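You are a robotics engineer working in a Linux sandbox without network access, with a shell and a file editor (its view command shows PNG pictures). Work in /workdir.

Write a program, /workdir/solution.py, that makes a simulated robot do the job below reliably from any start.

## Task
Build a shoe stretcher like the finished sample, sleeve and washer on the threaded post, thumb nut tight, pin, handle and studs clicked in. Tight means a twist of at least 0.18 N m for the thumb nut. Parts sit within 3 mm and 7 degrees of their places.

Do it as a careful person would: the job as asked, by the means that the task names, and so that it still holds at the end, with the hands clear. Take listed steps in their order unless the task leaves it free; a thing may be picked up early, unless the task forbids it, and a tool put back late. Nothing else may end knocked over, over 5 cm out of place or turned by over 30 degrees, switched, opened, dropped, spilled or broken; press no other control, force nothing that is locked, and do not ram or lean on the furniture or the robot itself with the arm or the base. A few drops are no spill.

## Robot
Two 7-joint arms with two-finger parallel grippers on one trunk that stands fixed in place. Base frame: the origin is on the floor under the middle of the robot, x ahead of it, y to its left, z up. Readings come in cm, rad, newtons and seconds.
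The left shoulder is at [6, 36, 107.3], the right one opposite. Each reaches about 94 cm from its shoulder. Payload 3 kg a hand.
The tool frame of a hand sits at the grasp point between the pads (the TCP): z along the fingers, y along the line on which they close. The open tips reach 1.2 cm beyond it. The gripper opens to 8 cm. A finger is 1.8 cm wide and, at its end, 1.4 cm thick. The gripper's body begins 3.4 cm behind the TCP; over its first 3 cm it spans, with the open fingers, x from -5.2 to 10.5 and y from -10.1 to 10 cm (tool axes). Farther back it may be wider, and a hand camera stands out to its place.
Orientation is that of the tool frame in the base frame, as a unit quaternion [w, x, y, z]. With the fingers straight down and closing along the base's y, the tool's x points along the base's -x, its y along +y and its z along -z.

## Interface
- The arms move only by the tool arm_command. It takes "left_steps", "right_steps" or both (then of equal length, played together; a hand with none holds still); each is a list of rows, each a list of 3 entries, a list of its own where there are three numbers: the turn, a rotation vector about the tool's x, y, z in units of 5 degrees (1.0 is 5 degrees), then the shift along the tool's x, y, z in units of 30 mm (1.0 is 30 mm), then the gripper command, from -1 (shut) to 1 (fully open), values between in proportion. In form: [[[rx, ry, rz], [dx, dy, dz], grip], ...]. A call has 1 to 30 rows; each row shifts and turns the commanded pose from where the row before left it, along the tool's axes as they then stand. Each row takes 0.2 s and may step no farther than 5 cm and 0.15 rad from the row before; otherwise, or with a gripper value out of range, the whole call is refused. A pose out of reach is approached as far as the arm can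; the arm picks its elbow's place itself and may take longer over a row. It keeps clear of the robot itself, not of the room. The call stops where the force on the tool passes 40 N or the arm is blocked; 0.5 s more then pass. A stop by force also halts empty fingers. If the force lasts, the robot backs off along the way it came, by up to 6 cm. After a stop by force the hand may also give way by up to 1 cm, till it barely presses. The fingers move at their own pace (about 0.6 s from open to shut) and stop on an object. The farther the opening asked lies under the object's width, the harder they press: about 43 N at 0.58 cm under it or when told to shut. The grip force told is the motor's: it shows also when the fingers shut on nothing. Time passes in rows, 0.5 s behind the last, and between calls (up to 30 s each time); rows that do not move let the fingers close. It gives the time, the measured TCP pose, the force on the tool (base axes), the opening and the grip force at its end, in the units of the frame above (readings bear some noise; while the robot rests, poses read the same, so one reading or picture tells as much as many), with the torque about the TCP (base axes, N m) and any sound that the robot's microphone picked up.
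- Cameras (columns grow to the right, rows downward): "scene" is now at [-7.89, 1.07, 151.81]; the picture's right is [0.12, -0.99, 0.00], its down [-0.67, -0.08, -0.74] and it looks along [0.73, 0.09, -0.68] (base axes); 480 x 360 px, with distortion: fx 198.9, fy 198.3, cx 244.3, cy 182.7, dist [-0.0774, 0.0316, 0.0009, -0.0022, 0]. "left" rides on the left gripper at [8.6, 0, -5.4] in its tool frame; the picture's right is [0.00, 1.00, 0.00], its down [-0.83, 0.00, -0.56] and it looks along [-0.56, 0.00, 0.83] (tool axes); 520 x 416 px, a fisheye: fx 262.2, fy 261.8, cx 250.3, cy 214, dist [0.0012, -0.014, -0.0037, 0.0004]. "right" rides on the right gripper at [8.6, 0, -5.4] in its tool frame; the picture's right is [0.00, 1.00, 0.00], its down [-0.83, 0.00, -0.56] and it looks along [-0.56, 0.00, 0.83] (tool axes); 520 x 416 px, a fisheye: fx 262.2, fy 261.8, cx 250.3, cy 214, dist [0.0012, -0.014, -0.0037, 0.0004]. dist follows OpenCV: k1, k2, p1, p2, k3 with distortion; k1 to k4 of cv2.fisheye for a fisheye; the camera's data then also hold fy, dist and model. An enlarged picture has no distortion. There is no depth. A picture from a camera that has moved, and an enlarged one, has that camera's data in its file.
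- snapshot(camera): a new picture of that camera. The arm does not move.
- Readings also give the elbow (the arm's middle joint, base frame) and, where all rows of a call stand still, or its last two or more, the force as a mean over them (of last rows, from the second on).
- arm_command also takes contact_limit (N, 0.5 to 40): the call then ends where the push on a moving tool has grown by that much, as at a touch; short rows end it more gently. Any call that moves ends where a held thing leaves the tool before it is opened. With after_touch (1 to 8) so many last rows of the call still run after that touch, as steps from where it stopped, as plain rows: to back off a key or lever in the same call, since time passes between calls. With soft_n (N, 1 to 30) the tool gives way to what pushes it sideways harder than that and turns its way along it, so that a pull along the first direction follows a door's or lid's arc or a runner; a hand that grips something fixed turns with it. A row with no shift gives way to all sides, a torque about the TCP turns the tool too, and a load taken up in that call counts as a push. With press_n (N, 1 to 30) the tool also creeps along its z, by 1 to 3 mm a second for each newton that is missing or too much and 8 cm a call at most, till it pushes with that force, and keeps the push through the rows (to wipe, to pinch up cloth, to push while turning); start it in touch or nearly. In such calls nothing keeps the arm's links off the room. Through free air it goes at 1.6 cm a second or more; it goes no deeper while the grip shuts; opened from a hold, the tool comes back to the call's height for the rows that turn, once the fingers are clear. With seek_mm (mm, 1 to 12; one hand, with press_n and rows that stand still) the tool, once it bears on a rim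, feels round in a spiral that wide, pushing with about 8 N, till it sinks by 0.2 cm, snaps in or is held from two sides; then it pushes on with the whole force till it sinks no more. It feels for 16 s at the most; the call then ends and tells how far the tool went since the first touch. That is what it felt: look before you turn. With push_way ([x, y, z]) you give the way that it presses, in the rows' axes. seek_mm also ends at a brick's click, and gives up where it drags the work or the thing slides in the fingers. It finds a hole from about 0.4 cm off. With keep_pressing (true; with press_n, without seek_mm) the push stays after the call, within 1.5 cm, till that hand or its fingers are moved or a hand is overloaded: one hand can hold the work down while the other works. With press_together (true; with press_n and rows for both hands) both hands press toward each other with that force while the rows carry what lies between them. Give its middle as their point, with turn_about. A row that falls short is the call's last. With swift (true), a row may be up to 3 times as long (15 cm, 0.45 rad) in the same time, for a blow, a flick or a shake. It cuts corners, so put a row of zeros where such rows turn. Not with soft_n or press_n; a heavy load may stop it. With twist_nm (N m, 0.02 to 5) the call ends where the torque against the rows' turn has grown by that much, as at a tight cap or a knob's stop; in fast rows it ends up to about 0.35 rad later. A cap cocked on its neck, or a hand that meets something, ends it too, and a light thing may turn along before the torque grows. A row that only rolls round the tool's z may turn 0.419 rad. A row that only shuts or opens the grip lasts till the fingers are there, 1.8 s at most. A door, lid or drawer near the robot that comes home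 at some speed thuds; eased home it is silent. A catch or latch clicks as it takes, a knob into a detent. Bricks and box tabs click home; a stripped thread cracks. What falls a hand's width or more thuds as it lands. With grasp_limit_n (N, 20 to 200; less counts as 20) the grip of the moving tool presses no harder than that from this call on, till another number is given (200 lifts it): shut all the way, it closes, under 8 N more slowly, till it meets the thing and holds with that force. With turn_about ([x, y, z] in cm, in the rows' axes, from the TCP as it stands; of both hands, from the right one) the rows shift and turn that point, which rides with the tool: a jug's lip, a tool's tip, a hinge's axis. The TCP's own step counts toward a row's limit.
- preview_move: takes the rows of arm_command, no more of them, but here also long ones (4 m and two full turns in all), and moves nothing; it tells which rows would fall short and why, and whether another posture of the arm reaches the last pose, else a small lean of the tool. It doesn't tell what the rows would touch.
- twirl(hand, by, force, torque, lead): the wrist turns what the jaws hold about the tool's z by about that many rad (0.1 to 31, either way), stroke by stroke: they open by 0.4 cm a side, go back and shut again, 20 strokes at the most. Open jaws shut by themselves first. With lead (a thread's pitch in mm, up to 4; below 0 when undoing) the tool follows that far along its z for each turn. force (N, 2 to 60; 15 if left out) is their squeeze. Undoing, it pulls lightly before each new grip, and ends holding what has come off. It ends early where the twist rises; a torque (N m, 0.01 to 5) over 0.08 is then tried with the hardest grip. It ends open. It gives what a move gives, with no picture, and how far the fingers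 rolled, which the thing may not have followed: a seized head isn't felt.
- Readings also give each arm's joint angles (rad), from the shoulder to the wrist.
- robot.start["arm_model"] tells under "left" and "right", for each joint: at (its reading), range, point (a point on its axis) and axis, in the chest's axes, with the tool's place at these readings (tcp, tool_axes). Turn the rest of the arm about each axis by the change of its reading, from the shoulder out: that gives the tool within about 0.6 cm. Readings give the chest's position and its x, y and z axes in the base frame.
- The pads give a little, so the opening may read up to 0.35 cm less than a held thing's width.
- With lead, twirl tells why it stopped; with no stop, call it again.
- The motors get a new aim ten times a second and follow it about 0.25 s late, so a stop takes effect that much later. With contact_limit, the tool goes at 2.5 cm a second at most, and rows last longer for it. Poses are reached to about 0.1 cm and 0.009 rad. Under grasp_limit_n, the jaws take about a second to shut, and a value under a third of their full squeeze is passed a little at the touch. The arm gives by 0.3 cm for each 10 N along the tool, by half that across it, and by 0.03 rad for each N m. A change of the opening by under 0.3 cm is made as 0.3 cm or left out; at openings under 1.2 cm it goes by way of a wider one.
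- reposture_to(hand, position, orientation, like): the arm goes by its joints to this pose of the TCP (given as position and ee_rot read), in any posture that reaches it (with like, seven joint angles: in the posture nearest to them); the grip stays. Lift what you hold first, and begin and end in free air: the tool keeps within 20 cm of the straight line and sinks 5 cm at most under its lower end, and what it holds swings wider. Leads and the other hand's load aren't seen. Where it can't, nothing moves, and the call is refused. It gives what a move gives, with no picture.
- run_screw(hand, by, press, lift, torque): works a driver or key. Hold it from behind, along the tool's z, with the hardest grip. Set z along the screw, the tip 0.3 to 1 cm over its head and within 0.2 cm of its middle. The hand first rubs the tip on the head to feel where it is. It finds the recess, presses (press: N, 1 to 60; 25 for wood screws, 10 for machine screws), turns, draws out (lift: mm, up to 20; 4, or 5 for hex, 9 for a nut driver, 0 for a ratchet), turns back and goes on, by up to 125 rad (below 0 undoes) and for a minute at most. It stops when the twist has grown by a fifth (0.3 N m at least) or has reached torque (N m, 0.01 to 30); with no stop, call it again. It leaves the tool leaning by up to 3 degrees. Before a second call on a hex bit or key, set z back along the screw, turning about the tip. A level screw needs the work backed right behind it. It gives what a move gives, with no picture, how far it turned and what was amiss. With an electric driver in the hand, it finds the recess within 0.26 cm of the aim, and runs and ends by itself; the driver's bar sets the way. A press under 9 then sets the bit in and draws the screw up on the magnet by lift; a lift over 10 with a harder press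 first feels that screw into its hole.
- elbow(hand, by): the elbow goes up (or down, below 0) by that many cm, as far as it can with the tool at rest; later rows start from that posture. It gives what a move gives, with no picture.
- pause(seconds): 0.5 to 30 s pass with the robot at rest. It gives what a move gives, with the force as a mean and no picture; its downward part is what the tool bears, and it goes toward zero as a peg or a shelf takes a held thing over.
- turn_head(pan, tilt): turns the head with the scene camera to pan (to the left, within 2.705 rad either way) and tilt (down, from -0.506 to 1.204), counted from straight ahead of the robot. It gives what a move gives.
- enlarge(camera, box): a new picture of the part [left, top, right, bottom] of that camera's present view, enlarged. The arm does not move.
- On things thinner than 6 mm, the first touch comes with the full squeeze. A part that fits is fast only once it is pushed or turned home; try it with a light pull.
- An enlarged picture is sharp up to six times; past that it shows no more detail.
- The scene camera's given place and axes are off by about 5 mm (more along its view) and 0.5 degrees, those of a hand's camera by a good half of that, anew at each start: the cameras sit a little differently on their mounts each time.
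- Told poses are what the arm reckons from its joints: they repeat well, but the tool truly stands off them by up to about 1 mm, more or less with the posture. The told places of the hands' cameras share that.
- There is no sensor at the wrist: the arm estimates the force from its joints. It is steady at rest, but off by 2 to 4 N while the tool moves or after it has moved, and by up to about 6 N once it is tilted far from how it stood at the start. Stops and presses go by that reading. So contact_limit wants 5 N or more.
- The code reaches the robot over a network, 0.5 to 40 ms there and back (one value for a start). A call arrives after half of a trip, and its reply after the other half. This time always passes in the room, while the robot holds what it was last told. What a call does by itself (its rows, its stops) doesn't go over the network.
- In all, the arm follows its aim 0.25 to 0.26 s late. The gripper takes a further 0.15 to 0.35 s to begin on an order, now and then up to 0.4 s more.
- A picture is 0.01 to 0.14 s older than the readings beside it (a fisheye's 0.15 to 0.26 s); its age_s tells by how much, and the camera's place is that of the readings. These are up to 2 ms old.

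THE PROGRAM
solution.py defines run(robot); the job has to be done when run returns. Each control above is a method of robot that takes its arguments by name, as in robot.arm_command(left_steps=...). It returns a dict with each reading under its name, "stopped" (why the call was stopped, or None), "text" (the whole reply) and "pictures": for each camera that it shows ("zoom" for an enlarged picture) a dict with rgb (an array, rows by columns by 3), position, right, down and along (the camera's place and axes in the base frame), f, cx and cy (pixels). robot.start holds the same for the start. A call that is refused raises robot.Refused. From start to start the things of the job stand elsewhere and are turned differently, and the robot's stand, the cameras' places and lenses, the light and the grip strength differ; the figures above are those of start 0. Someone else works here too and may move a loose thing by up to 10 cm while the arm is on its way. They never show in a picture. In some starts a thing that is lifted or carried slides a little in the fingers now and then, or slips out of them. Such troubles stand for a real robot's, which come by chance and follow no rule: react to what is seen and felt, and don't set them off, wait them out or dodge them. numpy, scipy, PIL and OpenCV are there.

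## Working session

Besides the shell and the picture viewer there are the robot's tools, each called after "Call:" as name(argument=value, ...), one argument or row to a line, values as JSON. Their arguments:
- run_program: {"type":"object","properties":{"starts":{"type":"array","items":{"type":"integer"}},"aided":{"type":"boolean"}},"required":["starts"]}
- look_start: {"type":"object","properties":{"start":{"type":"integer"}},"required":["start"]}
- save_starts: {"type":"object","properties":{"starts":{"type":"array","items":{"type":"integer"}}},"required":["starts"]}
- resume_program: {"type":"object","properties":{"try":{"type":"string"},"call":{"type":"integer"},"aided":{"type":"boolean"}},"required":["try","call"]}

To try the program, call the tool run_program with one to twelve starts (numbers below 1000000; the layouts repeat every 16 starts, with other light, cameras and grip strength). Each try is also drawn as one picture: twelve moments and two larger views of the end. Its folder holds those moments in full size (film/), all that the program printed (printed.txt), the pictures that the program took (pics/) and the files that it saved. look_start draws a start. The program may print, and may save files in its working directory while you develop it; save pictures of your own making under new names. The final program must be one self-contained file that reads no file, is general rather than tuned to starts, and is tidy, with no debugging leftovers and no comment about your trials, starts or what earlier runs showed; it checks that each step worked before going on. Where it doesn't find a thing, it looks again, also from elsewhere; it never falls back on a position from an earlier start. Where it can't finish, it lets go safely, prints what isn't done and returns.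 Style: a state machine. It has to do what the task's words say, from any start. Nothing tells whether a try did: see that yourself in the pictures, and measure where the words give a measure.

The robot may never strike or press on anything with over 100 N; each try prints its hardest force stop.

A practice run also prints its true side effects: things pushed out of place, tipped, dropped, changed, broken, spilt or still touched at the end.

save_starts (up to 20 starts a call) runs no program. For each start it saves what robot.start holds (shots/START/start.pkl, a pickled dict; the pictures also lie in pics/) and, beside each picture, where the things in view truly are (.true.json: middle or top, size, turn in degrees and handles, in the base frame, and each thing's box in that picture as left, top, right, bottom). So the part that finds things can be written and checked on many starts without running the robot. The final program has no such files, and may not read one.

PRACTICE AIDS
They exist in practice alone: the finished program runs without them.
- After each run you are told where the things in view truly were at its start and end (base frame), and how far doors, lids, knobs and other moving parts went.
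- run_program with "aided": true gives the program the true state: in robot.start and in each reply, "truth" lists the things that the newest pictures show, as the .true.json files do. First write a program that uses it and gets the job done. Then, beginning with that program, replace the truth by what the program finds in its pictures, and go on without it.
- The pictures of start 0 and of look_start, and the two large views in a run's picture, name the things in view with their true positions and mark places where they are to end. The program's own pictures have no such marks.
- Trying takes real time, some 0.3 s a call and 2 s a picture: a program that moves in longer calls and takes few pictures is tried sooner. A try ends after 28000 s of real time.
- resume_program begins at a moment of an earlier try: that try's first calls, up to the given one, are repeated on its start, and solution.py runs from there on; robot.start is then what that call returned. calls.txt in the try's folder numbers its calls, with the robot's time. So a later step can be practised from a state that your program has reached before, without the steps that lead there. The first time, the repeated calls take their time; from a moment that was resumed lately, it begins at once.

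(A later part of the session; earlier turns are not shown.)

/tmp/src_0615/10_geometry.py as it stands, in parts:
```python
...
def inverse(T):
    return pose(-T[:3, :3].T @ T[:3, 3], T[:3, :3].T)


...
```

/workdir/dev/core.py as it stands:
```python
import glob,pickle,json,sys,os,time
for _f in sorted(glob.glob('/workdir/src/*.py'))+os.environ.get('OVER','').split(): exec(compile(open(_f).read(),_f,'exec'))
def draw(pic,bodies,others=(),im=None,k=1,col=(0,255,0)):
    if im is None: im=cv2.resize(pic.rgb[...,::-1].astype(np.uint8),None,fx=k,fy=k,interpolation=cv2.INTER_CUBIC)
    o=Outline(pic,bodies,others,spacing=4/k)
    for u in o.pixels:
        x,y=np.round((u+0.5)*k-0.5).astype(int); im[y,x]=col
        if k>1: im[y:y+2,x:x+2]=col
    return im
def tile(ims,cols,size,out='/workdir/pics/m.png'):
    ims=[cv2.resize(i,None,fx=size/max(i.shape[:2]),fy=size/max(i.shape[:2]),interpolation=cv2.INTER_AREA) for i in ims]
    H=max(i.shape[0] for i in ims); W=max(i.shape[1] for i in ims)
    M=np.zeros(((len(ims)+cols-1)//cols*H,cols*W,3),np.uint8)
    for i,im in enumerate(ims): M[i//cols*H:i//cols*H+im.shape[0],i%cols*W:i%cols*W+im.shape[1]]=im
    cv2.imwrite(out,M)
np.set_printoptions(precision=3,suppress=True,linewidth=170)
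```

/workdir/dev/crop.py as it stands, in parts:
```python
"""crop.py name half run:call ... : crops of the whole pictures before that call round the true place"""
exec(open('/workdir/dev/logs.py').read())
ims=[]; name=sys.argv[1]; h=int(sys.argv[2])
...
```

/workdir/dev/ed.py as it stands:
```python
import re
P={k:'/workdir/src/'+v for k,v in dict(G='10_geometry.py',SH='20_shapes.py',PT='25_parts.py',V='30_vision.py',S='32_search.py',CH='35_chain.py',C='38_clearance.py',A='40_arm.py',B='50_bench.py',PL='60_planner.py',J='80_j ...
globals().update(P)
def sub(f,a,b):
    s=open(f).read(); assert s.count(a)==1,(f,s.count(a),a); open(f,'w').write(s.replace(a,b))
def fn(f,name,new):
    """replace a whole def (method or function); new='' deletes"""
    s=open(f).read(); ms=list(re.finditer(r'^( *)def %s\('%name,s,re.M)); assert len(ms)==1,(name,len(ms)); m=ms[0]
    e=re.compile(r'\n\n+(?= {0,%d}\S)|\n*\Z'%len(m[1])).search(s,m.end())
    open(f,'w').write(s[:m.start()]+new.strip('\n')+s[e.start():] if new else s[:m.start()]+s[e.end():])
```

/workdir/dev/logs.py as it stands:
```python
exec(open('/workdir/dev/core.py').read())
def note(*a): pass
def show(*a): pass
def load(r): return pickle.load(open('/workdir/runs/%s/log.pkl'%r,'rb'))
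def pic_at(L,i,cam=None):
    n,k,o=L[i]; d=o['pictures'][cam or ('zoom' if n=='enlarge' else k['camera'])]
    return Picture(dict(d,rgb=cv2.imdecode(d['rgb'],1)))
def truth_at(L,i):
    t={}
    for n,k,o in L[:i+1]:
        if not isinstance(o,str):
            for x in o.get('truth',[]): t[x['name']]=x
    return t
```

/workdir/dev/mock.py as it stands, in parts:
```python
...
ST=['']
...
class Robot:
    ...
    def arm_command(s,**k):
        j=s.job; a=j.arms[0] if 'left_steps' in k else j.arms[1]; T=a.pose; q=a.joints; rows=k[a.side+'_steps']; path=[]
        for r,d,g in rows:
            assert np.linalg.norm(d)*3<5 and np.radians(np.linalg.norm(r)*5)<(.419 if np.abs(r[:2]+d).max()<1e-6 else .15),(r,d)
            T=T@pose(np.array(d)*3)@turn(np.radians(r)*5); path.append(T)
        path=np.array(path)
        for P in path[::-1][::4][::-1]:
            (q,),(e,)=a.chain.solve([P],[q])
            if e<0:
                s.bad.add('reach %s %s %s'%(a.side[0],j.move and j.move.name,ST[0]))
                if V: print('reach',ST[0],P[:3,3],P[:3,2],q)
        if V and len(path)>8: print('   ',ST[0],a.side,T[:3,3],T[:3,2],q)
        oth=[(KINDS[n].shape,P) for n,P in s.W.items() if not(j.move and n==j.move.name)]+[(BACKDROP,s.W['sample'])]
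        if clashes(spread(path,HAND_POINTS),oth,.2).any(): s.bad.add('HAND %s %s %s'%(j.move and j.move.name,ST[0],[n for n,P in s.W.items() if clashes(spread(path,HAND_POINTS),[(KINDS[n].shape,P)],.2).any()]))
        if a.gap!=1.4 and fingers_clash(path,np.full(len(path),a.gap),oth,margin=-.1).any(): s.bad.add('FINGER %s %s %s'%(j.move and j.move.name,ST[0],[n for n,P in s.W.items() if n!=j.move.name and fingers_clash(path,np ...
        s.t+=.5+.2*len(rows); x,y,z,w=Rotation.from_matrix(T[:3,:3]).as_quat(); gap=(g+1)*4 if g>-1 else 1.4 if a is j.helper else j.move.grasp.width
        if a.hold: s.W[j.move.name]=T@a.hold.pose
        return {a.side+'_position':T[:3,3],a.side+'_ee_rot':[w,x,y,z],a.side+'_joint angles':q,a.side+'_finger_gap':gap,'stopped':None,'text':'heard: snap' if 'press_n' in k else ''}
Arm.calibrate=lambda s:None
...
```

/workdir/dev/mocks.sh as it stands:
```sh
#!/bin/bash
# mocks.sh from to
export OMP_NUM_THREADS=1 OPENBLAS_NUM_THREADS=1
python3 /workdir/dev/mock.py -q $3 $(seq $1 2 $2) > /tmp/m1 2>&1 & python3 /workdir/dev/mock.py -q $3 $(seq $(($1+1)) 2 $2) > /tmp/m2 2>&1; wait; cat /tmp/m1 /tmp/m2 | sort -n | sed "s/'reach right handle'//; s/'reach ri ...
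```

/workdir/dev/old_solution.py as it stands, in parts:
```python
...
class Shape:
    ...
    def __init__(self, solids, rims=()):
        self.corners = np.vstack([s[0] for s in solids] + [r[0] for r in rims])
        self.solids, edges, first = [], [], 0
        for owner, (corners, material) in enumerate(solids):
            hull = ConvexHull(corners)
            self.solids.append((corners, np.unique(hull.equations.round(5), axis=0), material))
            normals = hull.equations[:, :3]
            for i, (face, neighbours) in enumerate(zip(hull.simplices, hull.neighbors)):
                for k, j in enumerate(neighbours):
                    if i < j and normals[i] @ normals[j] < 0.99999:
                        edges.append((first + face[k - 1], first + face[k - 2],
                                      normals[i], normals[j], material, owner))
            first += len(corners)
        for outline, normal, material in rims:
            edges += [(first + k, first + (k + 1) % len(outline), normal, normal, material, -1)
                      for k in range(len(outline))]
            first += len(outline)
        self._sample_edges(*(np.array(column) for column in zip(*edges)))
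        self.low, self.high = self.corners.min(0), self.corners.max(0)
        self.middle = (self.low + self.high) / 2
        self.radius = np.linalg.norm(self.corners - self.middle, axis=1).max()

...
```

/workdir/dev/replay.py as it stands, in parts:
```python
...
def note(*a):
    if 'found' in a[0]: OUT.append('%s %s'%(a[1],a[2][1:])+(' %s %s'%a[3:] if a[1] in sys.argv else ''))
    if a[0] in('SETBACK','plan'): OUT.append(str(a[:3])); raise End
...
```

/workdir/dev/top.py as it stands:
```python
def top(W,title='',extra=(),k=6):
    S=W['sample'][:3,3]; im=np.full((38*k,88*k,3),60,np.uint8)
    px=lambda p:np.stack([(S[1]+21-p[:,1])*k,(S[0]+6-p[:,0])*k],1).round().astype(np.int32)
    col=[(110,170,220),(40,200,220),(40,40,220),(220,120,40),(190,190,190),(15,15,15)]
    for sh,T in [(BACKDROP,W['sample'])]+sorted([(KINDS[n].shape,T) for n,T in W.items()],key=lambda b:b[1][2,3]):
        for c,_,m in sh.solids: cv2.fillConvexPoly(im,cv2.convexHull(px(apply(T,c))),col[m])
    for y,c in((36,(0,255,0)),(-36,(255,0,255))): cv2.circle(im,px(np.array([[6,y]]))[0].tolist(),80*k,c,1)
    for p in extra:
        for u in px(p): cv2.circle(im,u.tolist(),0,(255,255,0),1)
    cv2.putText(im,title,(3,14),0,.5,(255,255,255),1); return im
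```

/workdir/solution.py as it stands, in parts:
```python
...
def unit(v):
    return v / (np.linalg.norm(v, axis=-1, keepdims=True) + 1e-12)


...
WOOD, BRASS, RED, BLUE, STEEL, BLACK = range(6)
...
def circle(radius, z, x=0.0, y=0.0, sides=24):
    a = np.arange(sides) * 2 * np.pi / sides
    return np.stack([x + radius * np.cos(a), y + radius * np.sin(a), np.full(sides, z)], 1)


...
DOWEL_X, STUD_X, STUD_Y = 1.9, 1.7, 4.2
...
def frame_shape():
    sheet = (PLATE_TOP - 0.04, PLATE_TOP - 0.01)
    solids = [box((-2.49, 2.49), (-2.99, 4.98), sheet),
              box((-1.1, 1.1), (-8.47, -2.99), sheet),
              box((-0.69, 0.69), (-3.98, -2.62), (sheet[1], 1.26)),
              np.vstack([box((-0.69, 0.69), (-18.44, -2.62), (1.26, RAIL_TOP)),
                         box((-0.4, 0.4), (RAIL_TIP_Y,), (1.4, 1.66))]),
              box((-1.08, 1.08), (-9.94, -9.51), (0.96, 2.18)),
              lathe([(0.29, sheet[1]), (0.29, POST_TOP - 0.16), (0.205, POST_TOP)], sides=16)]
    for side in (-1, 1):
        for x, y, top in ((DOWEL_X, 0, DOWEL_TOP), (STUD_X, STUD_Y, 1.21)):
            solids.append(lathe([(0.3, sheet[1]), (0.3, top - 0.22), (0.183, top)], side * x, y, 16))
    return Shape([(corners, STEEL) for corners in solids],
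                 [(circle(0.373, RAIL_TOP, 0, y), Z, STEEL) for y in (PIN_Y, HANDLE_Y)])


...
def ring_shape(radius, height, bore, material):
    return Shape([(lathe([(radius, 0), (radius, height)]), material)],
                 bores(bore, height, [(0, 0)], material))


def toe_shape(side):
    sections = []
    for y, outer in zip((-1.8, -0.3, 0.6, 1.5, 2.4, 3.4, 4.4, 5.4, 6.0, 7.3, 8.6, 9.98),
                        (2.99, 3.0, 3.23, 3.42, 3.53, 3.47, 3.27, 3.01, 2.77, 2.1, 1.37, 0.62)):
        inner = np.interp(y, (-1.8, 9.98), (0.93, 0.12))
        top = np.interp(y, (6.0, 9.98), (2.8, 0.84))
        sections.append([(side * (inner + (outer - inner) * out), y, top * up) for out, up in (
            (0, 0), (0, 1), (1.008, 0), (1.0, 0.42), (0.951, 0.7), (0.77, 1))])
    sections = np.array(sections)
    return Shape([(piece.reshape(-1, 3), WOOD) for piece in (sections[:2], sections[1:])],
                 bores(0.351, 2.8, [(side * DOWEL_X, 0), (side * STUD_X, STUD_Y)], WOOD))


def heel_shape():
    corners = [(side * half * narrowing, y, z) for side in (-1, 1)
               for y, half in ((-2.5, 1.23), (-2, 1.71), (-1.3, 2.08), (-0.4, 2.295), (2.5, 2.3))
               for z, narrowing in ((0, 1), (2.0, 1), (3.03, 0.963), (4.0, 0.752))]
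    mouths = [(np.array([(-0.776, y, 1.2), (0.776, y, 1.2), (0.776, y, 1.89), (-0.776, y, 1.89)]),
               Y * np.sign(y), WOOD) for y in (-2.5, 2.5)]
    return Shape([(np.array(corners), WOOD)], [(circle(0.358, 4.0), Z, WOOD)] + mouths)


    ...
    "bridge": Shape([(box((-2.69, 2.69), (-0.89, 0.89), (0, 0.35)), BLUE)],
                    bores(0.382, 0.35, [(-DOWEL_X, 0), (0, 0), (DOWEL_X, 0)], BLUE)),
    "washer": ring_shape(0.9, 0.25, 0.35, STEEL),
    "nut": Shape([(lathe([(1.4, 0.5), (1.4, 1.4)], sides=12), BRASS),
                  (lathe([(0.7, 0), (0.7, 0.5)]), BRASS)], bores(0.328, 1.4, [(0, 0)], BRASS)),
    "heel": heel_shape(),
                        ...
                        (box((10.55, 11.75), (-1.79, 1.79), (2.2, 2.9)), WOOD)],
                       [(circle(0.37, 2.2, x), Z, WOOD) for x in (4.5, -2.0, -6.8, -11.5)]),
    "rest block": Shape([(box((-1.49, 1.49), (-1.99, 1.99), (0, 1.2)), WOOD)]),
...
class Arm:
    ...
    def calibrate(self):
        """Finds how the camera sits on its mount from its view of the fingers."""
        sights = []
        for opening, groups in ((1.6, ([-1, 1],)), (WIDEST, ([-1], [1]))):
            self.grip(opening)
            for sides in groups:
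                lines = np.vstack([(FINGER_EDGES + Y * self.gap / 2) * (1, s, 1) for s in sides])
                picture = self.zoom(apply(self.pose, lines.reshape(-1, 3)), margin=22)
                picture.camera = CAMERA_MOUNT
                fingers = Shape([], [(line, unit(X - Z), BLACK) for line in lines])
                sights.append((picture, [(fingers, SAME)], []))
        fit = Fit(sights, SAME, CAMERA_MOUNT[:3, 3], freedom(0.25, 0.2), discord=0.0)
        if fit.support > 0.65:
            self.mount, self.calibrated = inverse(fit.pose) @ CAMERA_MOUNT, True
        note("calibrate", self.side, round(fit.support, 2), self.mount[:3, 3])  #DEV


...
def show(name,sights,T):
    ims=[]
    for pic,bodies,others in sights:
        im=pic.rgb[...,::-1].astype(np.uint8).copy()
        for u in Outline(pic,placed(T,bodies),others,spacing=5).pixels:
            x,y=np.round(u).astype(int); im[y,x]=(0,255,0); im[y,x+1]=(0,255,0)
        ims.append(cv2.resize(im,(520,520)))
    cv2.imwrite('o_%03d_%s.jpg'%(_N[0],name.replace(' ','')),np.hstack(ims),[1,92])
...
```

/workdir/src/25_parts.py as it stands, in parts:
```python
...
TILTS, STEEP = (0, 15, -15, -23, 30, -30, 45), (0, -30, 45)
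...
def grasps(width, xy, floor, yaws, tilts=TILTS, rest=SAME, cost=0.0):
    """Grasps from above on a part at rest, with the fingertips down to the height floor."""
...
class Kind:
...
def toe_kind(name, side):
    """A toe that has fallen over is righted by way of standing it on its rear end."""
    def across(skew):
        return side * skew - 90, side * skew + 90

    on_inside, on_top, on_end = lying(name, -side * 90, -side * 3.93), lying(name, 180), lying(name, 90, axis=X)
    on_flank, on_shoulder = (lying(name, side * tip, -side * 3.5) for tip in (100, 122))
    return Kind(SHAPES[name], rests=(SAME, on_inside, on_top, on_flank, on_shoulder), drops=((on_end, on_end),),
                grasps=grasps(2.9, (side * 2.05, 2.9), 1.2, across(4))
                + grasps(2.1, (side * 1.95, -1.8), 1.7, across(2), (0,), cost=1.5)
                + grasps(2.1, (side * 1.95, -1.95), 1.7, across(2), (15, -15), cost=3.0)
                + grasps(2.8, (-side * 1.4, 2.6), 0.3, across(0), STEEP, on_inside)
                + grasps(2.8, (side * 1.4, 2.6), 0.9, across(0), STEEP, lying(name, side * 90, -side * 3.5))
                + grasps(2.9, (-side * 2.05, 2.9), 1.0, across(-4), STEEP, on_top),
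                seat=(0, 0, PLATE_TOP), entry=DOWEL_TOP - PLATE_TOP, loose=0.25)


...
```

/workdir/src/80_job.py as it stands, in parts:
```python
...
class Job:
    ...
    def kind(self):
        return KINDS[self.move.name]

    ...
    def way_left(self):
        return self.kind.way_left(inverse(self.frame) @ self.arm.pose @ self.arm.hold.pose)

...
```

View /workdir/pics/m.png

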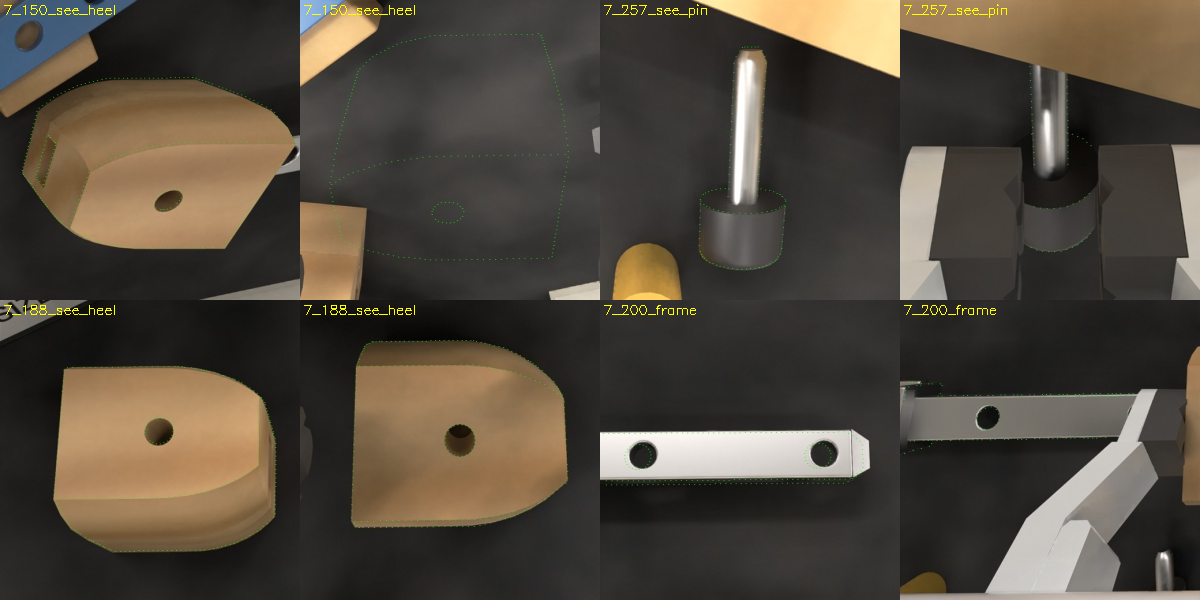

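```bash
cd /workdir && python3 - <<'E'
exec(open('/workdir/dev/logs.py').read())
L=load('028_start7')
print(L[259][2]['stopped']); print(L[441][2]['stopped']); print(L[259][2]['right_joint angles'],L[258][2]['right_joint angles'], L[259][2]['right_wrist_torque'],L[258][2]['right_wrist_torque'])
for i in (257,277):
  print({k[-7:]:v['centre'] for k,v in truth_at(L,i).items() if np.linalg.norm(np.subtract(v['centre'][:2],(66.6,1.5)))<14})
E
```

```text
stopped in row 5 (right hand): the force on the tool changed by as much as was asked; the commanded pose now lies on the row's line, as far along as the tool got
stopped in row 1 (left hand): the held thing left the tool; the commanded pose is now the measured one
[0.319, 0.983, 0.321, 1.302, -0.284, 1.042, 0.351] [0.311, 0.969, 0.328, 1.319, -0.281, 1.031, 0.347] [-0.2, 0.21, 0.0] [-0.11, 0.19, -0.05]
{'r frame': [77.0, 3.4, 78.4], ' sleeve': [70.4, 0.8, 77.3], 'er heel': [76.5, -2.1, 78.0], 'ock pin': [67.3, 1.7, 76.9], ' handle': [68.7, -8.0, 76.7], 're stud': [63.2, 4.8, 78.4], 'g block': [63.2, -2.0, 77.4]}
{'r frame': [77.0, 3.4, 78.4], ' sleeve': [70.4, 0.8, 77.3], 'er heel': [76.5, -2.1, 78.0], 'ock pin': [67.3, 1.7, 76.9], ' handle': [68.7, -8.0, 76.7], 're stud': [63.2, 4.8, 78.4], 'g block': [63.2, -2.0, 77.4]}
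```

```bash
cd /workdir && python3 - <<'E'
exec(open('dev/ed.py').read())
sub(PT,'''                + grasps(2.9, (-side * 2.05, 2.9), 1.0, across(-4), STEEP, on_top),''','''                + grasps(3.9, (0, 2.6), 0.5, across(0), STEEP[1:], on_shoulder, 1.0)
                + grasps(2.9, (-side * 2.05, 2.9), 1.0, across(-4), STEEP, on_top),''')
fn(G,'swing','')
E
grep -n "anchors\|materials\|on_rim" src/*.py | cut -c1-140; python3 build.py dev && sh dev/mocks.sh 0 15 | cut -c1-170; python3 dev/replay.py 025_start25 | tail -3 | cut -c1-200
```

```text
src/20_shapes.py:64:        self.anchors = a[edge], b[edge], share[outside]  #DEV
src/20_shapes.py:67:        self.lengths, self.materials = (length / count)[edge], material[edge]
src/20_shapes.py:68:        self.owners, self.on_rim = owner[edge], owner[edge] < 0
src/20_shapes.py:69:        self.sharp = self.on_rim | ((side_a * side_b).sum(1)[edge] < 0.62)
src/25_parts.py:126:    on_rim, on_top = lying("nut", 90, 15), lying("nut", 180, 15)
src/25_parts.py:127:    return Kind(SHAPES["nut"], 12, rests=(SAME, on_top, lying("nut", 37.5, 15), on_rim),
src/25_parts.py:128:                drops=((lying("nut", 15, 15), lying("nut", 0, 15)), (lying("nut", 105, 15), on_rim)),
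src/25_parts.py:130:                + grasps(2.7, (0.95, 0), 0.2, (0, 180), STEEP, on_rim, 1.0)
src/32_search.py:29:    """Points on the upper side of a resting thing with their materials and weights,
src/32_search.py:40:    points, materials = grid[first][filled], solid[first][filled]
src/32_search.py:46:    rarity = np.bincount(materials)[materials] ** -0.5
src/32_search.py:48:    telling = materials != BLACK
src/32_search.py:49:    return points[chosen], materials[chosen], ring, materials[telling][distances[:, telling].argmin(1)]
src/32_search.py:85:    def lay_out(self, materials, known):
src/32_search.py:86:        """Fills the layers for some materials. Known bodies never count against a
src/32_search.py:92:            for material in materials:
src/32_search.py:97:    def look_up(self, cells, points, materials):
src/32_search.py:102:        return self.layers.take((cells @ strides[1:3])[:, None] + offsets + materials, mode="clip")
src/32_search.py:106:        points, materials, ring, ring_materials = top_view(kind, rest)
src/32_search.py:108:        around = np.minimum(self.look_up(cells, ring, ring_materials),
src/32_search.py:109:                            self.look_up(cells, ring * (1, 1, 0), ring_materials))
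src/32_search.py:110:        return self.look_up(cells, apply(move, points), materials).mean(1) - 0.7 * around.mean(1)
src/32_search.py:114:        points, materials, _, _ = top_view(kind, rest)
src/32_search.py:115:        main = np.bincount(materials[materials != BLACK]).argmax()
src/32_search.py:116:        own = points[materials == main]
2392 lines
unused ['anchors']
0  TODO ['pin'] 237s cpu 11  23.2 heel:R10>66,-10 !!the pin has missed its hole
1  TODO ['pin'] 207s cpu 8  14.9 !!the pin has missed its hole
2  TODO ['pin'] 221s cpu 18  68.6 heel:R0>58,-25 !!the pin has missed its hole
3  TODO ['pin'] 227s cpu 16  323.5 frame:R1>72,3 !!the pin has missed its hole
4  TODO ['pin'] 220s cpu 16  320.1 frame:R0>64,2 !!the pin has missed its hole
5  TODO ['pin'] 199s cpu 8  23.2 !!the pin has missed its hole
6  TODO ['pin'] 288s cpu 16  1220.2 Ltoe:L4>65,-16 frame:L67>72,24 !!the pin has missed its hole
7  TODO ['pin'] 207s cpu 8  15.0 !!the pin has missed its hole
8  TODO ['pin'] 237s cpu 8  15.4 !!the pin has missed its hole
9  TODO ['pin'] 238s cpu 8  25.2 !!the pin has missed its hole
10  TODO ['pin'] 250s cpu 13  10.6 heel:R7>55,-31 !!the pin has missed its hole
11  TODO ['pin'] 241s cpu 16  317.2 nut:R0>62,-14 frame:L7>57,14 handl:R31>56,-15 !!the pin has missed its hole
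12  TODO ['pin'] 200s cpu 8  16.8 !!the pin has missed its hole
13  TODO ['pin'] 232s cpu 9  23.8 handl:R22>74,-20 !!the pin has missed its hole
14  TODO ['pin'] 224s cpu 9  21.9 handl:R16>64,-16 !!the pin has missed its hole
15  TODO ['pin'] 215s cpu 18  315.8 frame:L42>60,7 !!the pin has missed its hole
025_start25 sample .92, sample .99, peg block .98, frame .92, right toe .00, left toe .99, heel .96, bridge .97, rest block .00, right stud .00, left stud .00, handle .82, nut .99, sleeve .97, pin .08
```

```bash
cd /workdir && sed -n 1,74p src/20_shapes.py; python3 - <<'E'
exec(open('dev/ed.py').read())
sub('dev/mock.py',"'stopped':None,","'stopped':ST[0]=='insert' and a.hold and j.kind.fastening=='click' and j.way_left<0,")
E
```

```text
# ---------------------------------------------------------------- shapes

WOOD, BRASS, RED, BLUE, STEEL, BLACK = range(6)


def box(xs, ys, zs):
    return np.array(list(itertools.product(xs, ys, zs)), float)


def in_box(points, low, high):
    return ((points > low) & (points < high)).all(-1)


def circle(radius, z, x=0.0, y=0.0, sides=24):
    a = np.arange(sides) * 2 * np.pi / sides
    return np.stack([x + radius * np.cos(a), y + radius * np.sin(a), np.full(sides, z)], 1)


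def lathe(profile, x=0.0, y=0.0, sides=24):
    """The corners of a round solid, from its (radius, height) pairs."""
    return np.vstack([circle(r, z, x, y, sides) for r, z in profile])


class Shape:
    """A rigid thing: convex solids (corners, material) and the rims of its
    holes (outline, normal, material), with points along all their edges."""

    SPACING = 0.15

    def __init__(self, solids, rims=()):
        self.corners = np.vstack([s[0] for s in solids] + [r[0] for r in rims])
        self.solids, self.rims, edges, first = [], rims, [], 0
        for owner, (corners, material) in enumerate(solids):
            hull = ConvexHull(corners)
            self.solids.append((corners, np.unique(hull.equations.round(5), axis=0), material))
            normals = hull.equations[:, :3]
            for i, (face, neighbours) in enumerate(zip(hull.simplices, hull.neighbors)):
                for k, j in enumerate(neighbours):
                    if i < j and normals[i] @ normals[j] < 0.99999:
                        edges.append((first + face[k - 1], first + face[k - 2],
                                      normals[i], normals[j], material, owner))
            first += len(corners)
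        for outline, normal, material in rims:
            edges += [(first + k, first + (k + 1) % len(outline), normal, normal, material, -1)
                      for k in range(len(outline))]
            first += len(outline)
        self._sample_edges(*(np.array(column) for column in zip(*edges)))
        self.low, self.high = self.corners.min(0), self.corners.max(0)
        self.middle = (self.low + self.high) / 2
        self.radius = np.linalg.norm(self.corners - self.middle, axis=1).max()

    def _sample_edges(self, a, b, side_a, side_b, material, owner):
        span = self.corners[b] - self.corners[a]
        length = np.linalg.norm(span, axis=1)
        count = np.ceil(length / self.SPACING).astype(int)
        edge = np.repeat(np.arange(len(a)), count)
        share = np.concatenate([(np.arange(n) + 0.5) / n for n in count])
        points = self.corners[a[edge]] + share[:, None] * span[edge]
        outside = np.ones(len(points), bool)
        for k, (_, planes, _) in enumerate(self.solids):
            buried = (points @ planes[:, :3].T + planes[:, 3]).max(1) < 0.005
            outside &= ~buried | (owner[edge] == k) | (owner[edge] < 0)
        edge = edge[outside]
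        self.anchors = a[edge], b[edge], share[outside]  #DEV
        self.points, self.tangents = points[outside], unit(span)[edge]
        self.sides = side_a[edge], side_b[edge]
        self.lengths, self.materials = (length / count)[edge], material[edge]
        self.owners, self.on_rim = owner[edge], owner[edge] < 0
        self.sharp = self.on_rim | ((side_a * side_b).sum(1)[edge] < 0.62)

    def probe(self, points, margin):
        """The material that lies within the margin of each point, or -1."""
        found = np.full(len(points), -1)
        near = np.flatnonzero(in_box(points, self.low - margin, self.high + margin))
```

```bash
cd /workdir && grep -n "owners\|\.rims\|\.materials" src/*.py | grep -v 20_shapes; python3 - <<'E'
exec(open('dev/ed.py').read())
sub(SH,'holes (outline, normal, material)','holes (outline, normal)')
sub(SH,'self.solids, self.rims, edges, first = [], rims, [], 0','self.solids, edges, first = [], [], 0')
sub(SH,'''edges.append((first + face[k - 1], first + face[k - 2],
                                      normals[i], normals[j], material, owner))''','''edges.append((first + face[k - 1], first + face[k - 2], normals[i], normals[j], owner))''')
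sub(SH,'for outline, normal, material in rims:','for outline, normal in rims:')
sub(SH,'normal, normal, material, -1)','normal, normal, -1)')
sub(SH,'side_a, side_b, material, owner)','side_a, side_b, owner)')
sub(SH,'''        self.anchors = a[edge], b[edge], share[outside]  #DEV
''','')
sub(SH,'''        self.sides = side_a[edge], side_b[edge]
        self.lengths, self.materials = (length / count)[edge], material[edge]
        self.owners, self.on_rim = owner[edge], owner[edge] < 0
        self.sharp = self.on_rim |''','''        self.sides, self.lengths = (side_a[edge], side_b[edge]), (length / count)[edge]
        self.sharp = (owner[edge] < 0) |''')
sub(SH,'0, y), Z, STEEL)','0, y), Z)')
fn(SH,'bores','''
def bores(radius, height, places):
    """The rims at both ends of upright holes."""
    return [(circle(radius, z, x, y), normal) for x, y in places for z, normal in ((height, Z), (0, -Z))]
''')
sub(SH,'''material)],
                 bores(bore, height, [(0, 0)], material))''','material)], bores(bore, height, [(0, 0)]))')
sub(SH,'STUD_Y)], WOOD))','STUD_Y)]))')
sub(SH,'Y * np.sign(y), WOOD)','Y * np.sign(y))')
sub(SH,'4.0), Z, WOOD)','4.0), Z)')
sub(SH,'(DOWEL_X, 0)], BLUE))','(DOWEL_X, 0)]))')
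sub(SH,'[(0, 0)], BRASS))','[(0, 0)]))')
sub(SH,'x), Z, WOOD)','x), Z)')
sub(A,'unit(X - Z), BLACK)','unit(X - Z))')
E
python3 build.py dev && sh dev/mocks.sh 0 15 | cut -c1-170; python3 dev/replay.py 025_start25 | tail -3 | cut -c1-200; python3 build.py final; python3 -c "import solution" ; grep -c "note(\|show(" solution.py
```

```text
src/32_search.py:57:            pixels = picture.project(apply(T, np.vstack([corners, shape.points[shape.owners == k]])))
2386 lines
UNKNOWN ATTR {'owners'}
0  ok 352s cpu 14 {"FINGER right stud release ['left toe', 'right toe']", "FINGER right stud press ['left toe', 'right toe']", "FINGER left stud insert ['left toe']", "FI
1  ok 312s cpu 10 {"FINGER right stud insert ['left toe', 'right toe']", "FINGER right stud press ['left toe', 'right toe']", "FINGER right stud release ['left toe', 'rig
2  ok 305s cpu 18 {"FINGER right stud release ['left toe', 'right toe']", "FINGER right stud press ['left toe', 'right toe']", "FINGER left stud insert ['left toe']", "FI
3  ok 345s cpu 18 {"FINGER right stud insert ['left toe', 'right toe']", "FINGER right stud press ['left toe', 'right toe']", "FINGER right stud release ['left toe', 'rig
4  ok 351s cpu 19 {"FINGER right stud release ['left toe', 'right toe']", "FINGER right stud press ['left toe', 'right toe']", "FINGER left stud insert ['left toe']", "FI
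5  ok 314s cpu 11 {"FINGER right stud press ['right toe']", "FINGER right stud insert ['right toe']", "FINGER left stud insert ['left toe']", "FINGER left stud press ['le
6  ok 405s cpu 21 {"FINGER right stud release ['left toe', 'right toe']", "FINGER right stud press ['left toe', 'right toe']", "FINGER left stud insert ['left toe']", "FI
7  ok 339s cpu 12 {"FINGER right stud insert ['left toe', 'right toe']", "FINGER right stud press ['left toe', 'right toe']", "FINGER right stud release ['left toe', 'rig
8  ok 345s cpu 13 {"FINGER right stud release ['left toe', 'right toe']", "FINGER right stud press ['left toe', 'right toe']", "FINGER left stud insert ['left toe']", "FI
9  ok 366s cpu 12 {"FINGER right stud press ['right toe']", "FINGER right stud insert ['right toe']", "FINGER left stud insert ['left toe']", "FINGER left stud press ['le
10  ok 326s cpu 16 {"FINGER right stud release ['left toe', 'right toe']", "FINGER right stud press ['left toe', 'right toe']", "FINGER left stud insert ['left toe']", "F
11  ok 339s cpu 20 {"FINGER right stud press ['right toe']", "FINGER right stud insert ['right toe']", "FINGER left stud insert ['left toe']", "FINGER left stud press ['l
12  ok 315s cpu 12 {"FINGER right stud release ['left toe', 'right toe']", "FINGER right stud press ['left toe', 'right toe']", "FINGER left stud insert ['left toe']", "F
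13  ok 322s cpu 13 {"FINGER right stud insert ['left toe', 'right toe']", "FINGER right stud press ['left toe', 'right toe']", "FINGER right stud release ['left toe', 'ri
14  ok 314s cpu 13 {"FINGER left stud insert ['left toe']", "FINGER left stud release ['left toe']", "FINGER right stud press ['right toe']", "FINGER right stud release [
15  ok 324s cpu 24 {"FINGER right stud insert ['left toe', 'right toe']", "FINGER right stud press ['left toe', 'right toe']", "FINGER right stud release ['left toe', 'ri
2324 lines
UNKNOWN ATTR {'owners'}
0
Traceback (most recent call last):
  File "/workdir/dev/replay.py", line 26, in <module>
    try: run(R(load(r)))
         ~~~^^^^^^^^^^^^
  File "/workdir/src/80_job.py", line 532, in run
    Job(robot).run()
    ~~~~~~~~~~~~~~^^
  File "/workdir/src/80_job.py", line 42, in run
    state = state()
  File "/workdir/src/80_job.py", line 61, in find_sample
    if Search(self.bench, [self.arm]).find("sample", 0.72):
       ~~~~~~~~~~~~~~~~~~~~~~~~~~~~~~~~~~~^^^^^^^^^^^^^^^^
  File "/workdir/src/50_bench.py", line 141, in find
    for rating, guess in self.guesses(name, last, perched):
                         ~~~~~~~~~~~~^^^^^^^^^^^^^^^^^^^^^
  File "/workdir/src/50_bench.py", line 135, in guesses
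    yield from self.overview.candidates(self.bench.look_of(name), self.bench, lifts)
               ^^^^^^^^^^^^^
    val = self.func(instance)
  File "/workdir/src/50_bench.py", line 91, in overview
    return Overview(self.wholes)
  File "/workdir/src/32_search.py", line 81, in __init__
    lens[paint(picture, picture.hand + picture.load).any(0)] = 0
         ~~~~~^^^^^^^^^^^^^^^^^^^^^^^^^^^^^^^^^^^^^^
  File "/workdir/src/32_search.py", line 57, in paint
    pixels = picture.project(apply(T, np.vstack([corners, shape.points[shape.owners == k]])))
                                                                       ^^^^^^^^^^^^
AttributeError: 'Shape' object has no attribute 'owners'. Did you mean: 'corners'?
```

```bash
cd /workdir && python3 - <<'E'
exec(open('dev/ed.py').read())
sub(SH,'self.points, self.tangents = points[outside], unit(span)[edge]','self.points, self.tangents, self.owners = points[outside], unit(span)[edge], owner[edge]')
sub(SH,'self.sharp = (owner[edge] < 0)','self.sharp = (self.owners < 0)')
sub('dev/mock.py',"and j.way_left<0,","and j.kind.way_left(inverse(j.frame)@T@a.hold.pose)<0,")
E
python3 build.py dev; python3 dev/mock.py -q 1 | cut -c1-200; python3 dev/replay.py 025_start25 | tail -3 | cut -c1-200; python3 build.py final; python3 -c "import solution"
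```

```text
2386 lines
1  ok 308s cpu 11  site here 14.9 handl:R13>63,-32
025_start25 sample .92, sample .99, peg block .98, frame .92, right toe .00, left toe .99, heel .96, bridge .97, rest block .00, right stud .00, left stud .00, handle .82, nut .99, sleeve .97, pin .08
2324 lines
```

Call:
run_program(
  starts=[33,38,39,42,44,47],
)

```text
start 33: the program ran to its end; ended at 820 s after 542 calls; force stops 0; side effects: none; picture: runs/029_start33/film.png
truly, at the start (base frame, cm): stretcher frame middle [71.3, -7.8, 78.4], turned -6.0 degrees; spreader sleeve middle [63.2, 5.6, 77.3], turned 151.0 degrees; left toe half middle [69.7, 13.2, 77.4], turned 7.0 degrees; right toe half middle [78.1, 16.5, 77.4], turned -11.0 degrees; bridge plate middle [68.1, -34.7, 77.4], turned -99.0 degrees; washer middle [62.6, -23.4, 79.0], turned -88.0 degrees; stretcher heel middle [78.2, -45.6, 78.0], turned -160.0 degrees; thumb nut middle [68.1, -45.7, 76.7], turned -159.0 degrees; lock pin middle [62.2, -10.2, 78.0], turned -88.0 degrees; stretcher handle middle [78.6, -21.5, 76.7], turned 5.0 degrees; pressure stud middle [61.9, -0.7, 78.4], turned -88.0 degrees; pressure stud middle [62.0, -5.4, 78.4], turned -88.0 degrees; rest block middle [68.1, -34.7, 76.6], turned -99.0 degrees; peg block middle [62.3, -12.2, 77.4], turned -88.0 degrees; finished sample stretcher middle [86.0, 5.0, 78.8], turned 0.0 degrees; sample sign middle [87.0, -17.5, 77.7], turned -90.0 degrees
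truly, at the end (base frame, cm): stretcher frame middle [71.3, -7.7, 78.4], turned -5.0 degrees; spreader sleeve middle [72.0, -0.8, 77.6], turned 167.0 degrees; left toe half middle [70.5, 3.4, 77.7], turned -5.0 degrees; right toe half middle [74.2, 3.1, 77.7], turned -5.0 degrees; bridge plate middle [72.0, -0.8, 79.3], turned -5.0 degrees; washer middle [72.0, -0.9, 79.6], turned -35.0 degrees; stretcher heel middle [70.9, -13.3, 78.0], turned -5.0 degrees; thumb nut middle [72.0, -0.8, 80.4], turned 95.0 degrees; lock pin middle [70.8, -13.2, 79.3], turned -97.0 degrees; stretcher handle middle [70.4, -18.3, 79.1], turned 174.0 degrees; pressure stud middle [70.7, 3.5, 79.2], turned 175.0 degrees; pressure stud middle [74.0, 3.2, 79.2], turned -95.0 degrees
truly, parts that move: stapler arm turns from 0 (shut) to 9 (open) degrees: -0 at the start, -0 to -0 on the way, -0 at the end
present: the part left the fingers
The shoe stretcher is built.

start 38: the program ran to its end; ended at 407 s after 386 calls; force stops 0; side effects: ss left on the floor; picture: runs/029_start38/film.png
truly, at the start (base frame, cm): stretcher frame middle [82.7, -3.7, 78.4], turned -3.0 degrees; spreader sleeve middle [78.0, 13.9, 77.3], turned -128.0 degrees; left toe half middle [71.1, 27.3, 77.4], turned -5.0 degrees; right toe half middle [80.8, 26.8, 77.4], turned 10.0 degrees; bridge plate middle [74.3, -12.4, 77.4], turned -71.0 degrees; washer middle [67.4, -9.6, 79.0], turned -88.0 degrees; stretcher heel middle [76.5, -22.5, 78.0], turned -126.0 degrees; thumb nut middle [82.3, -32.4, 76.7], turned -44.0 degrees; lock pin middle [66.9, 3.6, 78.0], turned -88.0 degrees; stretcher handle middle [78.8, -4.7, 76.7], turned -90.0 degrees; pressure stud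 middle [66.5, 13.1, 78.4], turned -88.0 degrees; pressure stud middle [66.7, 8.4, 78.4], turned -88.0 degrees; rest block middle [74.3, -12.4, 76.6], turned -71.0 degrees; peg block middle [67.0, 1.6, 77.4], turned -88.0 degrees; finished sample stretcher middle [91.0, 15.0, 78.8], turned 0.0 degrees
truly, at the end (base frame, cm): stretcher frame middle [72.6, 17.0, 78.4], turned 9.0 degrees; spreader sleeve middle [71.6, 23.8, 77.6], turned -120.0 degrees; left toe half middle [79.2, 46.5, 1.3], turned -57.0 degrees; right toe half middle [72.8, 28.2, 77.7], turned 9.0 degrees; bridge plate middle [74.3, -12.4, 77.4], turned -71.0 degrees; washer middle [67.4, -9.6, 79.0], turned -88.0 degrees; stretcher heel middle [76.5, -22.5, 78.0], turned -126.0 degrees; thumb nut middle [82.3, -32.4, 76.7], turned -44.0 degrees; lock pin middle [66.9, 3.6, 78.0], turned -88.0 degrees; stretcher handle middle [78.8, -4.7, 76.7], turned -90.0 degrees; pressure stud middle [66.5, 13.1, 78.4], turned -88.0 degrees; pressure stud middle [66.7, 8.4, 78.4], turned -88.0 degrees
truly, parts that move: stapler arm turns from 0 (shut) to 9 (open) degrees: -0 at the start, -0 to -0 on the way, -0 at the end
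present: the part left the fingers
survey: not found: left toe
survey: not found: left toe
survey: not found: left toe
survey: not found: left toe
survey: not found: left toe
survey: not found: left toe
survey: not found: left toe
survey: not found: left toe
survey: not found: left toe
survey: not found: left toe
Not done: left toe, bridge, washer, nut, heel, pin, handle, right stud, left stud

start 39: the program ran to its end; ended at 924 s after 603 calls; force stops 0; side effects: none; picture: runs/029_start39/film.png
truly, at the start (base frame, cm): stretcher frame middle [76.9, 3.0, 78.4], turned -4.0 degrees; spreader sleeve middle [70.4, 0.8, 77.3], turned -152.0 degrees; left toe half middle [62.9, 22.4, 77.4], turned -12.0 degrees; right toe half middle [75.9, 24.7, 77.4], turned -4.0 degrees; bridge plate middle [69.7, -15.0, 77.4], turned -72.0 degrees; washer middle [63.2, -13.2, 79.0], turned -90.0 degrees; stretcher heel middle [72.2, -25.8, 78.0], turned -42.0 degrees; thumb nut middle [71.3, -34.7, 76.7], turned -31.0 degrees; lock pin middle [63.2, 0.0, 78.0], turned -90.0 degrees; stretcher handle middle [68.7, -8.0, 76.7], turned 92.0 degrees; pressure stud middle [63.2, 9.5, 78.4], turned -90.0 degrees; pressure stud middle [63.2, 4.8, 78.4], turned -90.0 degrees; peg block middle [63.2, -2.0, 77.4], turned -90.0 degrees; rest block middle [69.7, -15.0, 76.6], turned -72.0 degrees; finished sample stretcher middle [86.0, 15.0, 78.8], turned 0.0 degrees
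truly, at the end (base frame, cm): stretcher frame middle [76.9, 2.9, 78.4], turned -4.0 degrees; spreader sleeve middle [77.3, 9.8, 77.6], turned -124.0 degrees; left toe half middle [75.7, 14.0, 77.7], turned -3.0 degrees; right toe half middle [79.4, 13.8, 77.7], turned -4.0 degrees; bridge plate middle [77.3, 9.8, 79.3], turned -4.0 degrees; washer middle [77.3, 9.7, 79.6], turned -125.0 degrees; stretcher heel middle [76.6, -2.7, 78.0], turned -3.0 degrees; thumb nut middle [77.3, 9.8, 80.4], turned 29.0 degrees; lock pin middle [76.5, -2.7, 79.3], turned -95.0 degrees; stretcher handle middle [76.2, -7.8, 79.1], turned -4.0 degrees; pressure stud middle [75.9, 14.1, 79.2], turned 117.0 degrees; pressure stud middle [79.2, 13.9, 79.2], turned -92.0 degrees
truly, parts that move: stapler arm turns from 0 (shut) to 9 (open) degrees: -0 at the start, -0 to -0 on the way, -0 at the end
find_sample: the sample is not to be seen
find_sample: the sample is not to be seen
The shoe stretcher is built.

start 42: the program ran to its end; ended at 835 s after 517 calls; force stops 0; side effects: none; picture: runs/029_start42/film.png
truly, at the start (base frame, cm): stretcher frame middle [55.9, -8.9, 78.4], turned 6.0 degrees; spreader sleeve middle [62.9, 3.7, 77.3], turned 64.0 degrees; left toe half middle [47.5, 9.8, 77.4], turned -8.0 degrees; right toe half middle [60.1, 14.8, 77.4], turned 3.0 degrees; bridge plate middle [48.5, -34.0, 77.4], turned -68.0 degrees; washer middle [47.3, -22.7, 79.0], turned -89.0 degrees; stretcher heel middle [58.4, -34.9, 78.0], turned 171.0 degrees; thumb nut middle [65.4, -51.9, 76.7], turned 131.0 degrees; lock pin middle [47.1, -9.5, 78.0], turned -89.0 degrees; stretcher handle middle [47.2, -16.0, 79.5], turned -89.0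 degrees; pressure stud middle [46.9, 0.0, 78.4], turned -89.0 degrees; pressure stud middle [47.0, -4.7, 78.4], turned -89.0 degrees; rest block middle [48.5, -34.0, 76.6], turned -68.0 degrees; peg block middle [47.1, -11.5, 77.4], turned -89.0 degrees; shoe box lid middle [85.1, -34.9, 99.8], turned -90.0 degrees; sample sign middle [72.0, -17.5, 77.7], turned -90.0 degrees
truly, at the end (base frame, cm): stretcher frame middle [55.7, -8.3, 78.4], turned 7.0 degrees; spreader sleeve middle [54.8, -1.4, 77.6], turned 41.0 degrees; left toe half middle [52.5, 2.4, 77.7], turned 8.0 degrees; right toe half middle [56.1, 2.8, 77.7], turned 8.0 degrees; bridge plate middle [54.9, -1.5, 79.3], turned -173.0 degrees; washer middle [54.8, -1.6, 79.6], turned -83.0 degrees; stretcher heel middle [56.4, -13.9, 78.0], turned 6.0 degrees; thumb nut middle [54.8, -1.4, 80.4], turned 34.0 degrees; lock pin middle [56.4, -13.8, 79.3], turned -85.0 degrees; stretcher handle middle [57.0, -18.9, 79.1], turned 6.0 degrees; pressure stud middle [52.6, 2.5, 79.3], turned -172.0 degrees; pressure stud middle [56.0, 2.9, 79.3], turned -82.0 degrees; rest block middle [48.5, -34.0, 76.6], turned -68.0 degrees
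truly, parts that move: stapler arm turns from 0 (shut) to 9 (open) degrees: -0 at the start, -0 to -0 on the way, -0 at the end
The shoe stretcher is built.

start 44: the program ran to its end; ended at 952 s after 626 calls; force stops 0; side effects: none; picture: runs/029_start44/film.png
truly, at the start (base frame, cm): stretcher frame middle [62.0, -9.6, 78.4], turned 0.0 degrees; spreader sleeve middle [64.2, 10.0, 77.3], turned 150.0 degrees; left toe half middle [55.1, 24.8, 77.4], turned 1.0 degrees; right toe half middle [65.4, 25.5, 77.4], turned 11.0 degrees; bridge plate middle [55.5, -17.1, 77.4], turned -90.0 degrees; washer middle [53.9, -8.9, 79.0], turned -88.0 degrees; stretcher heel middle [67.1, -40.5, 78.0], turned -107.0 degrees; thumb nut middle [51.7, -33.1, 76.7], turned 148.0 degrees; lock pin middle [53.4, 4.3, 78.0], turned -88.0 degrees; stretcher handle middle [67.0, -23.3, 76.7], turned 34.0 degrees; pressure stud middle [53.1, 13.8, 78.4], turned -88.0 degrees; pressure stud middle [53.2, 9.1, 78.4], turned -88.0 degrees; finished sample stretcher middle [76.0, 15.0, 78.8], turned 0.0 degrees; rest block middle [55.5, -17.1, 76.6], turned -90.0 degrees; peg block middle [53.5, 2.3, 77.4], turned -88.0 degrees; sample sign middle [77.0, -7.5, 77.7], turned -90.0 degrees
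truly, at the end (base frame, cm): stretcher frame middle [61.8, -9.0, 78.4], turned 2.0 degrees; spreader sleeve middle [61.5, -2.0, 77.6], turned 174.0 degrees; left toe half middle [59.6, 1.9, 77.7], turned 1.0 degrees; right toe half middle [63.3, 2.1, 77.7], turned 2.0 degrees; bridge plate middle [61.5, -2.1, 79.3], turned 2.0 degrees; washer middle [61.5, -2.0, 79.6], turned -28.0 degrees; stretcher heel middle [62.1, -14.6, 78.0], turned 2.0 degrees; thumb nut middle [61.6, -2.0, 80.4], turned 41.0 degrees; lock pin middle [62.0, -14.5, 79.3], turned -122.0 degrees; stretcher handle middle [62.2, -19.6, 79.1], turned -179.0 degrees; pressure stud middle [59.7, 2.1, 79.2], turned -58.0 degrees; pressure stud middle [63.1, 2.2, 79.2], turned -88.0 degrees
truly, parts that move: stapler arm turns from 0 (shut) to 9 (open) degrees: -0 at the start, -0 to -0 on the way, -0 at the end
present: the part left the fingers
insert: the handle has missed its hole
The shoe stretcher is built.

start 47: the program ran to its end; ended at 815 s after 532 calls; force stops 0; side effects: none; picture: runs/029_start47/film.png
truly, at the start (base frame, cm): stretcher frame middle [61.3, -4.8, 78.4], turned -3.0 degrees; spreader sleeve middle [47.0, 23.0, 77.3], turned -175.0 degrees; left toe half middle [54.6, 14.9, 77.4], turned 0.0 degrees; right toe half middle [62.6, 21.4, 77.4], turned -12.0 degrees; bridge plate middle [47.2, -28.8, 77.4], turned -88.0 degrees; washer middle [49.1, -19.1, 79.0], turned -84.0 degrees; stretcher heel middle [51.1, -35.6, 78.0], turned -96.0 degrees; thumb nut middle [51.2, -43.8, 76.7], turned -14.0 degrees; lock pin middle [47.7, -6.0, 78.0], turned -84.0 degrees; stretcher handle middle [60.9, -27.5, 76.7], turned -122.0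 degrees; pressure stud middle [46.7, 3.5, 78.4], turned -84.0 degrees; pressure stud middle [47.2, -1.2, 78.4], turned -84.0 degrees; rest block middle [47.2, -28.8, 76.6], turned -88.0 degrees; finished sample stretcher middle [71.0, 10.0, 78.8], turned 0.0 degrees; shoe box lid middle [85.1, -29.9, 99.8], turned -90.0 degrees; empty size 38 shoe box middle [85.1, -29.9, 98.3], turned -90.0 degrees
truly, at the end (base frame, cm): stretcher frame middle [62.0, 2.4, 78.4], turned -1.0 degrees; spreader sleeve middle [62.1, 9.3, 77.6], turned -144.0 degrees; left toe half middle [60.3, 13.4, 77.7], turned 0.0 degrees; right toe half middle [64.0, 13.4, 77.7], turned 0.0 degrees; bridge plate middle [62.1, 9.3, 79.3], turned 179.0 degrees; washer middle [62.1, 9.3, 79.6], turned -151.0 degrees; stretcher heel middle [62.0, -3.2, 78.0], turned -1.0 degrees; thumb nut middle [62.1, 9.3, 80.4], turned -115.0 degrees; lock pin middle [61.9, -3.2, 79.3], turned -94.0 degrees; stretcher handle middle [61.9, -8.3, 79.1], turned 178.0 degrees; pressure stud middle [60.4, 13.5, 79.2], turned -29.0 degrees; pressure stud middle [63.8, 13.5, 79.2], turned -89.0 degrees; rest block middle [47.2, -28.8, 76.6], turned -88.0 degrees
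truly, parts that move: stapler arm turns from 0 (shut) to 9 (open) degrees: -0 at the start, -0 to -0 on the way, -0 at the end
The shoe stretcher is built.
```

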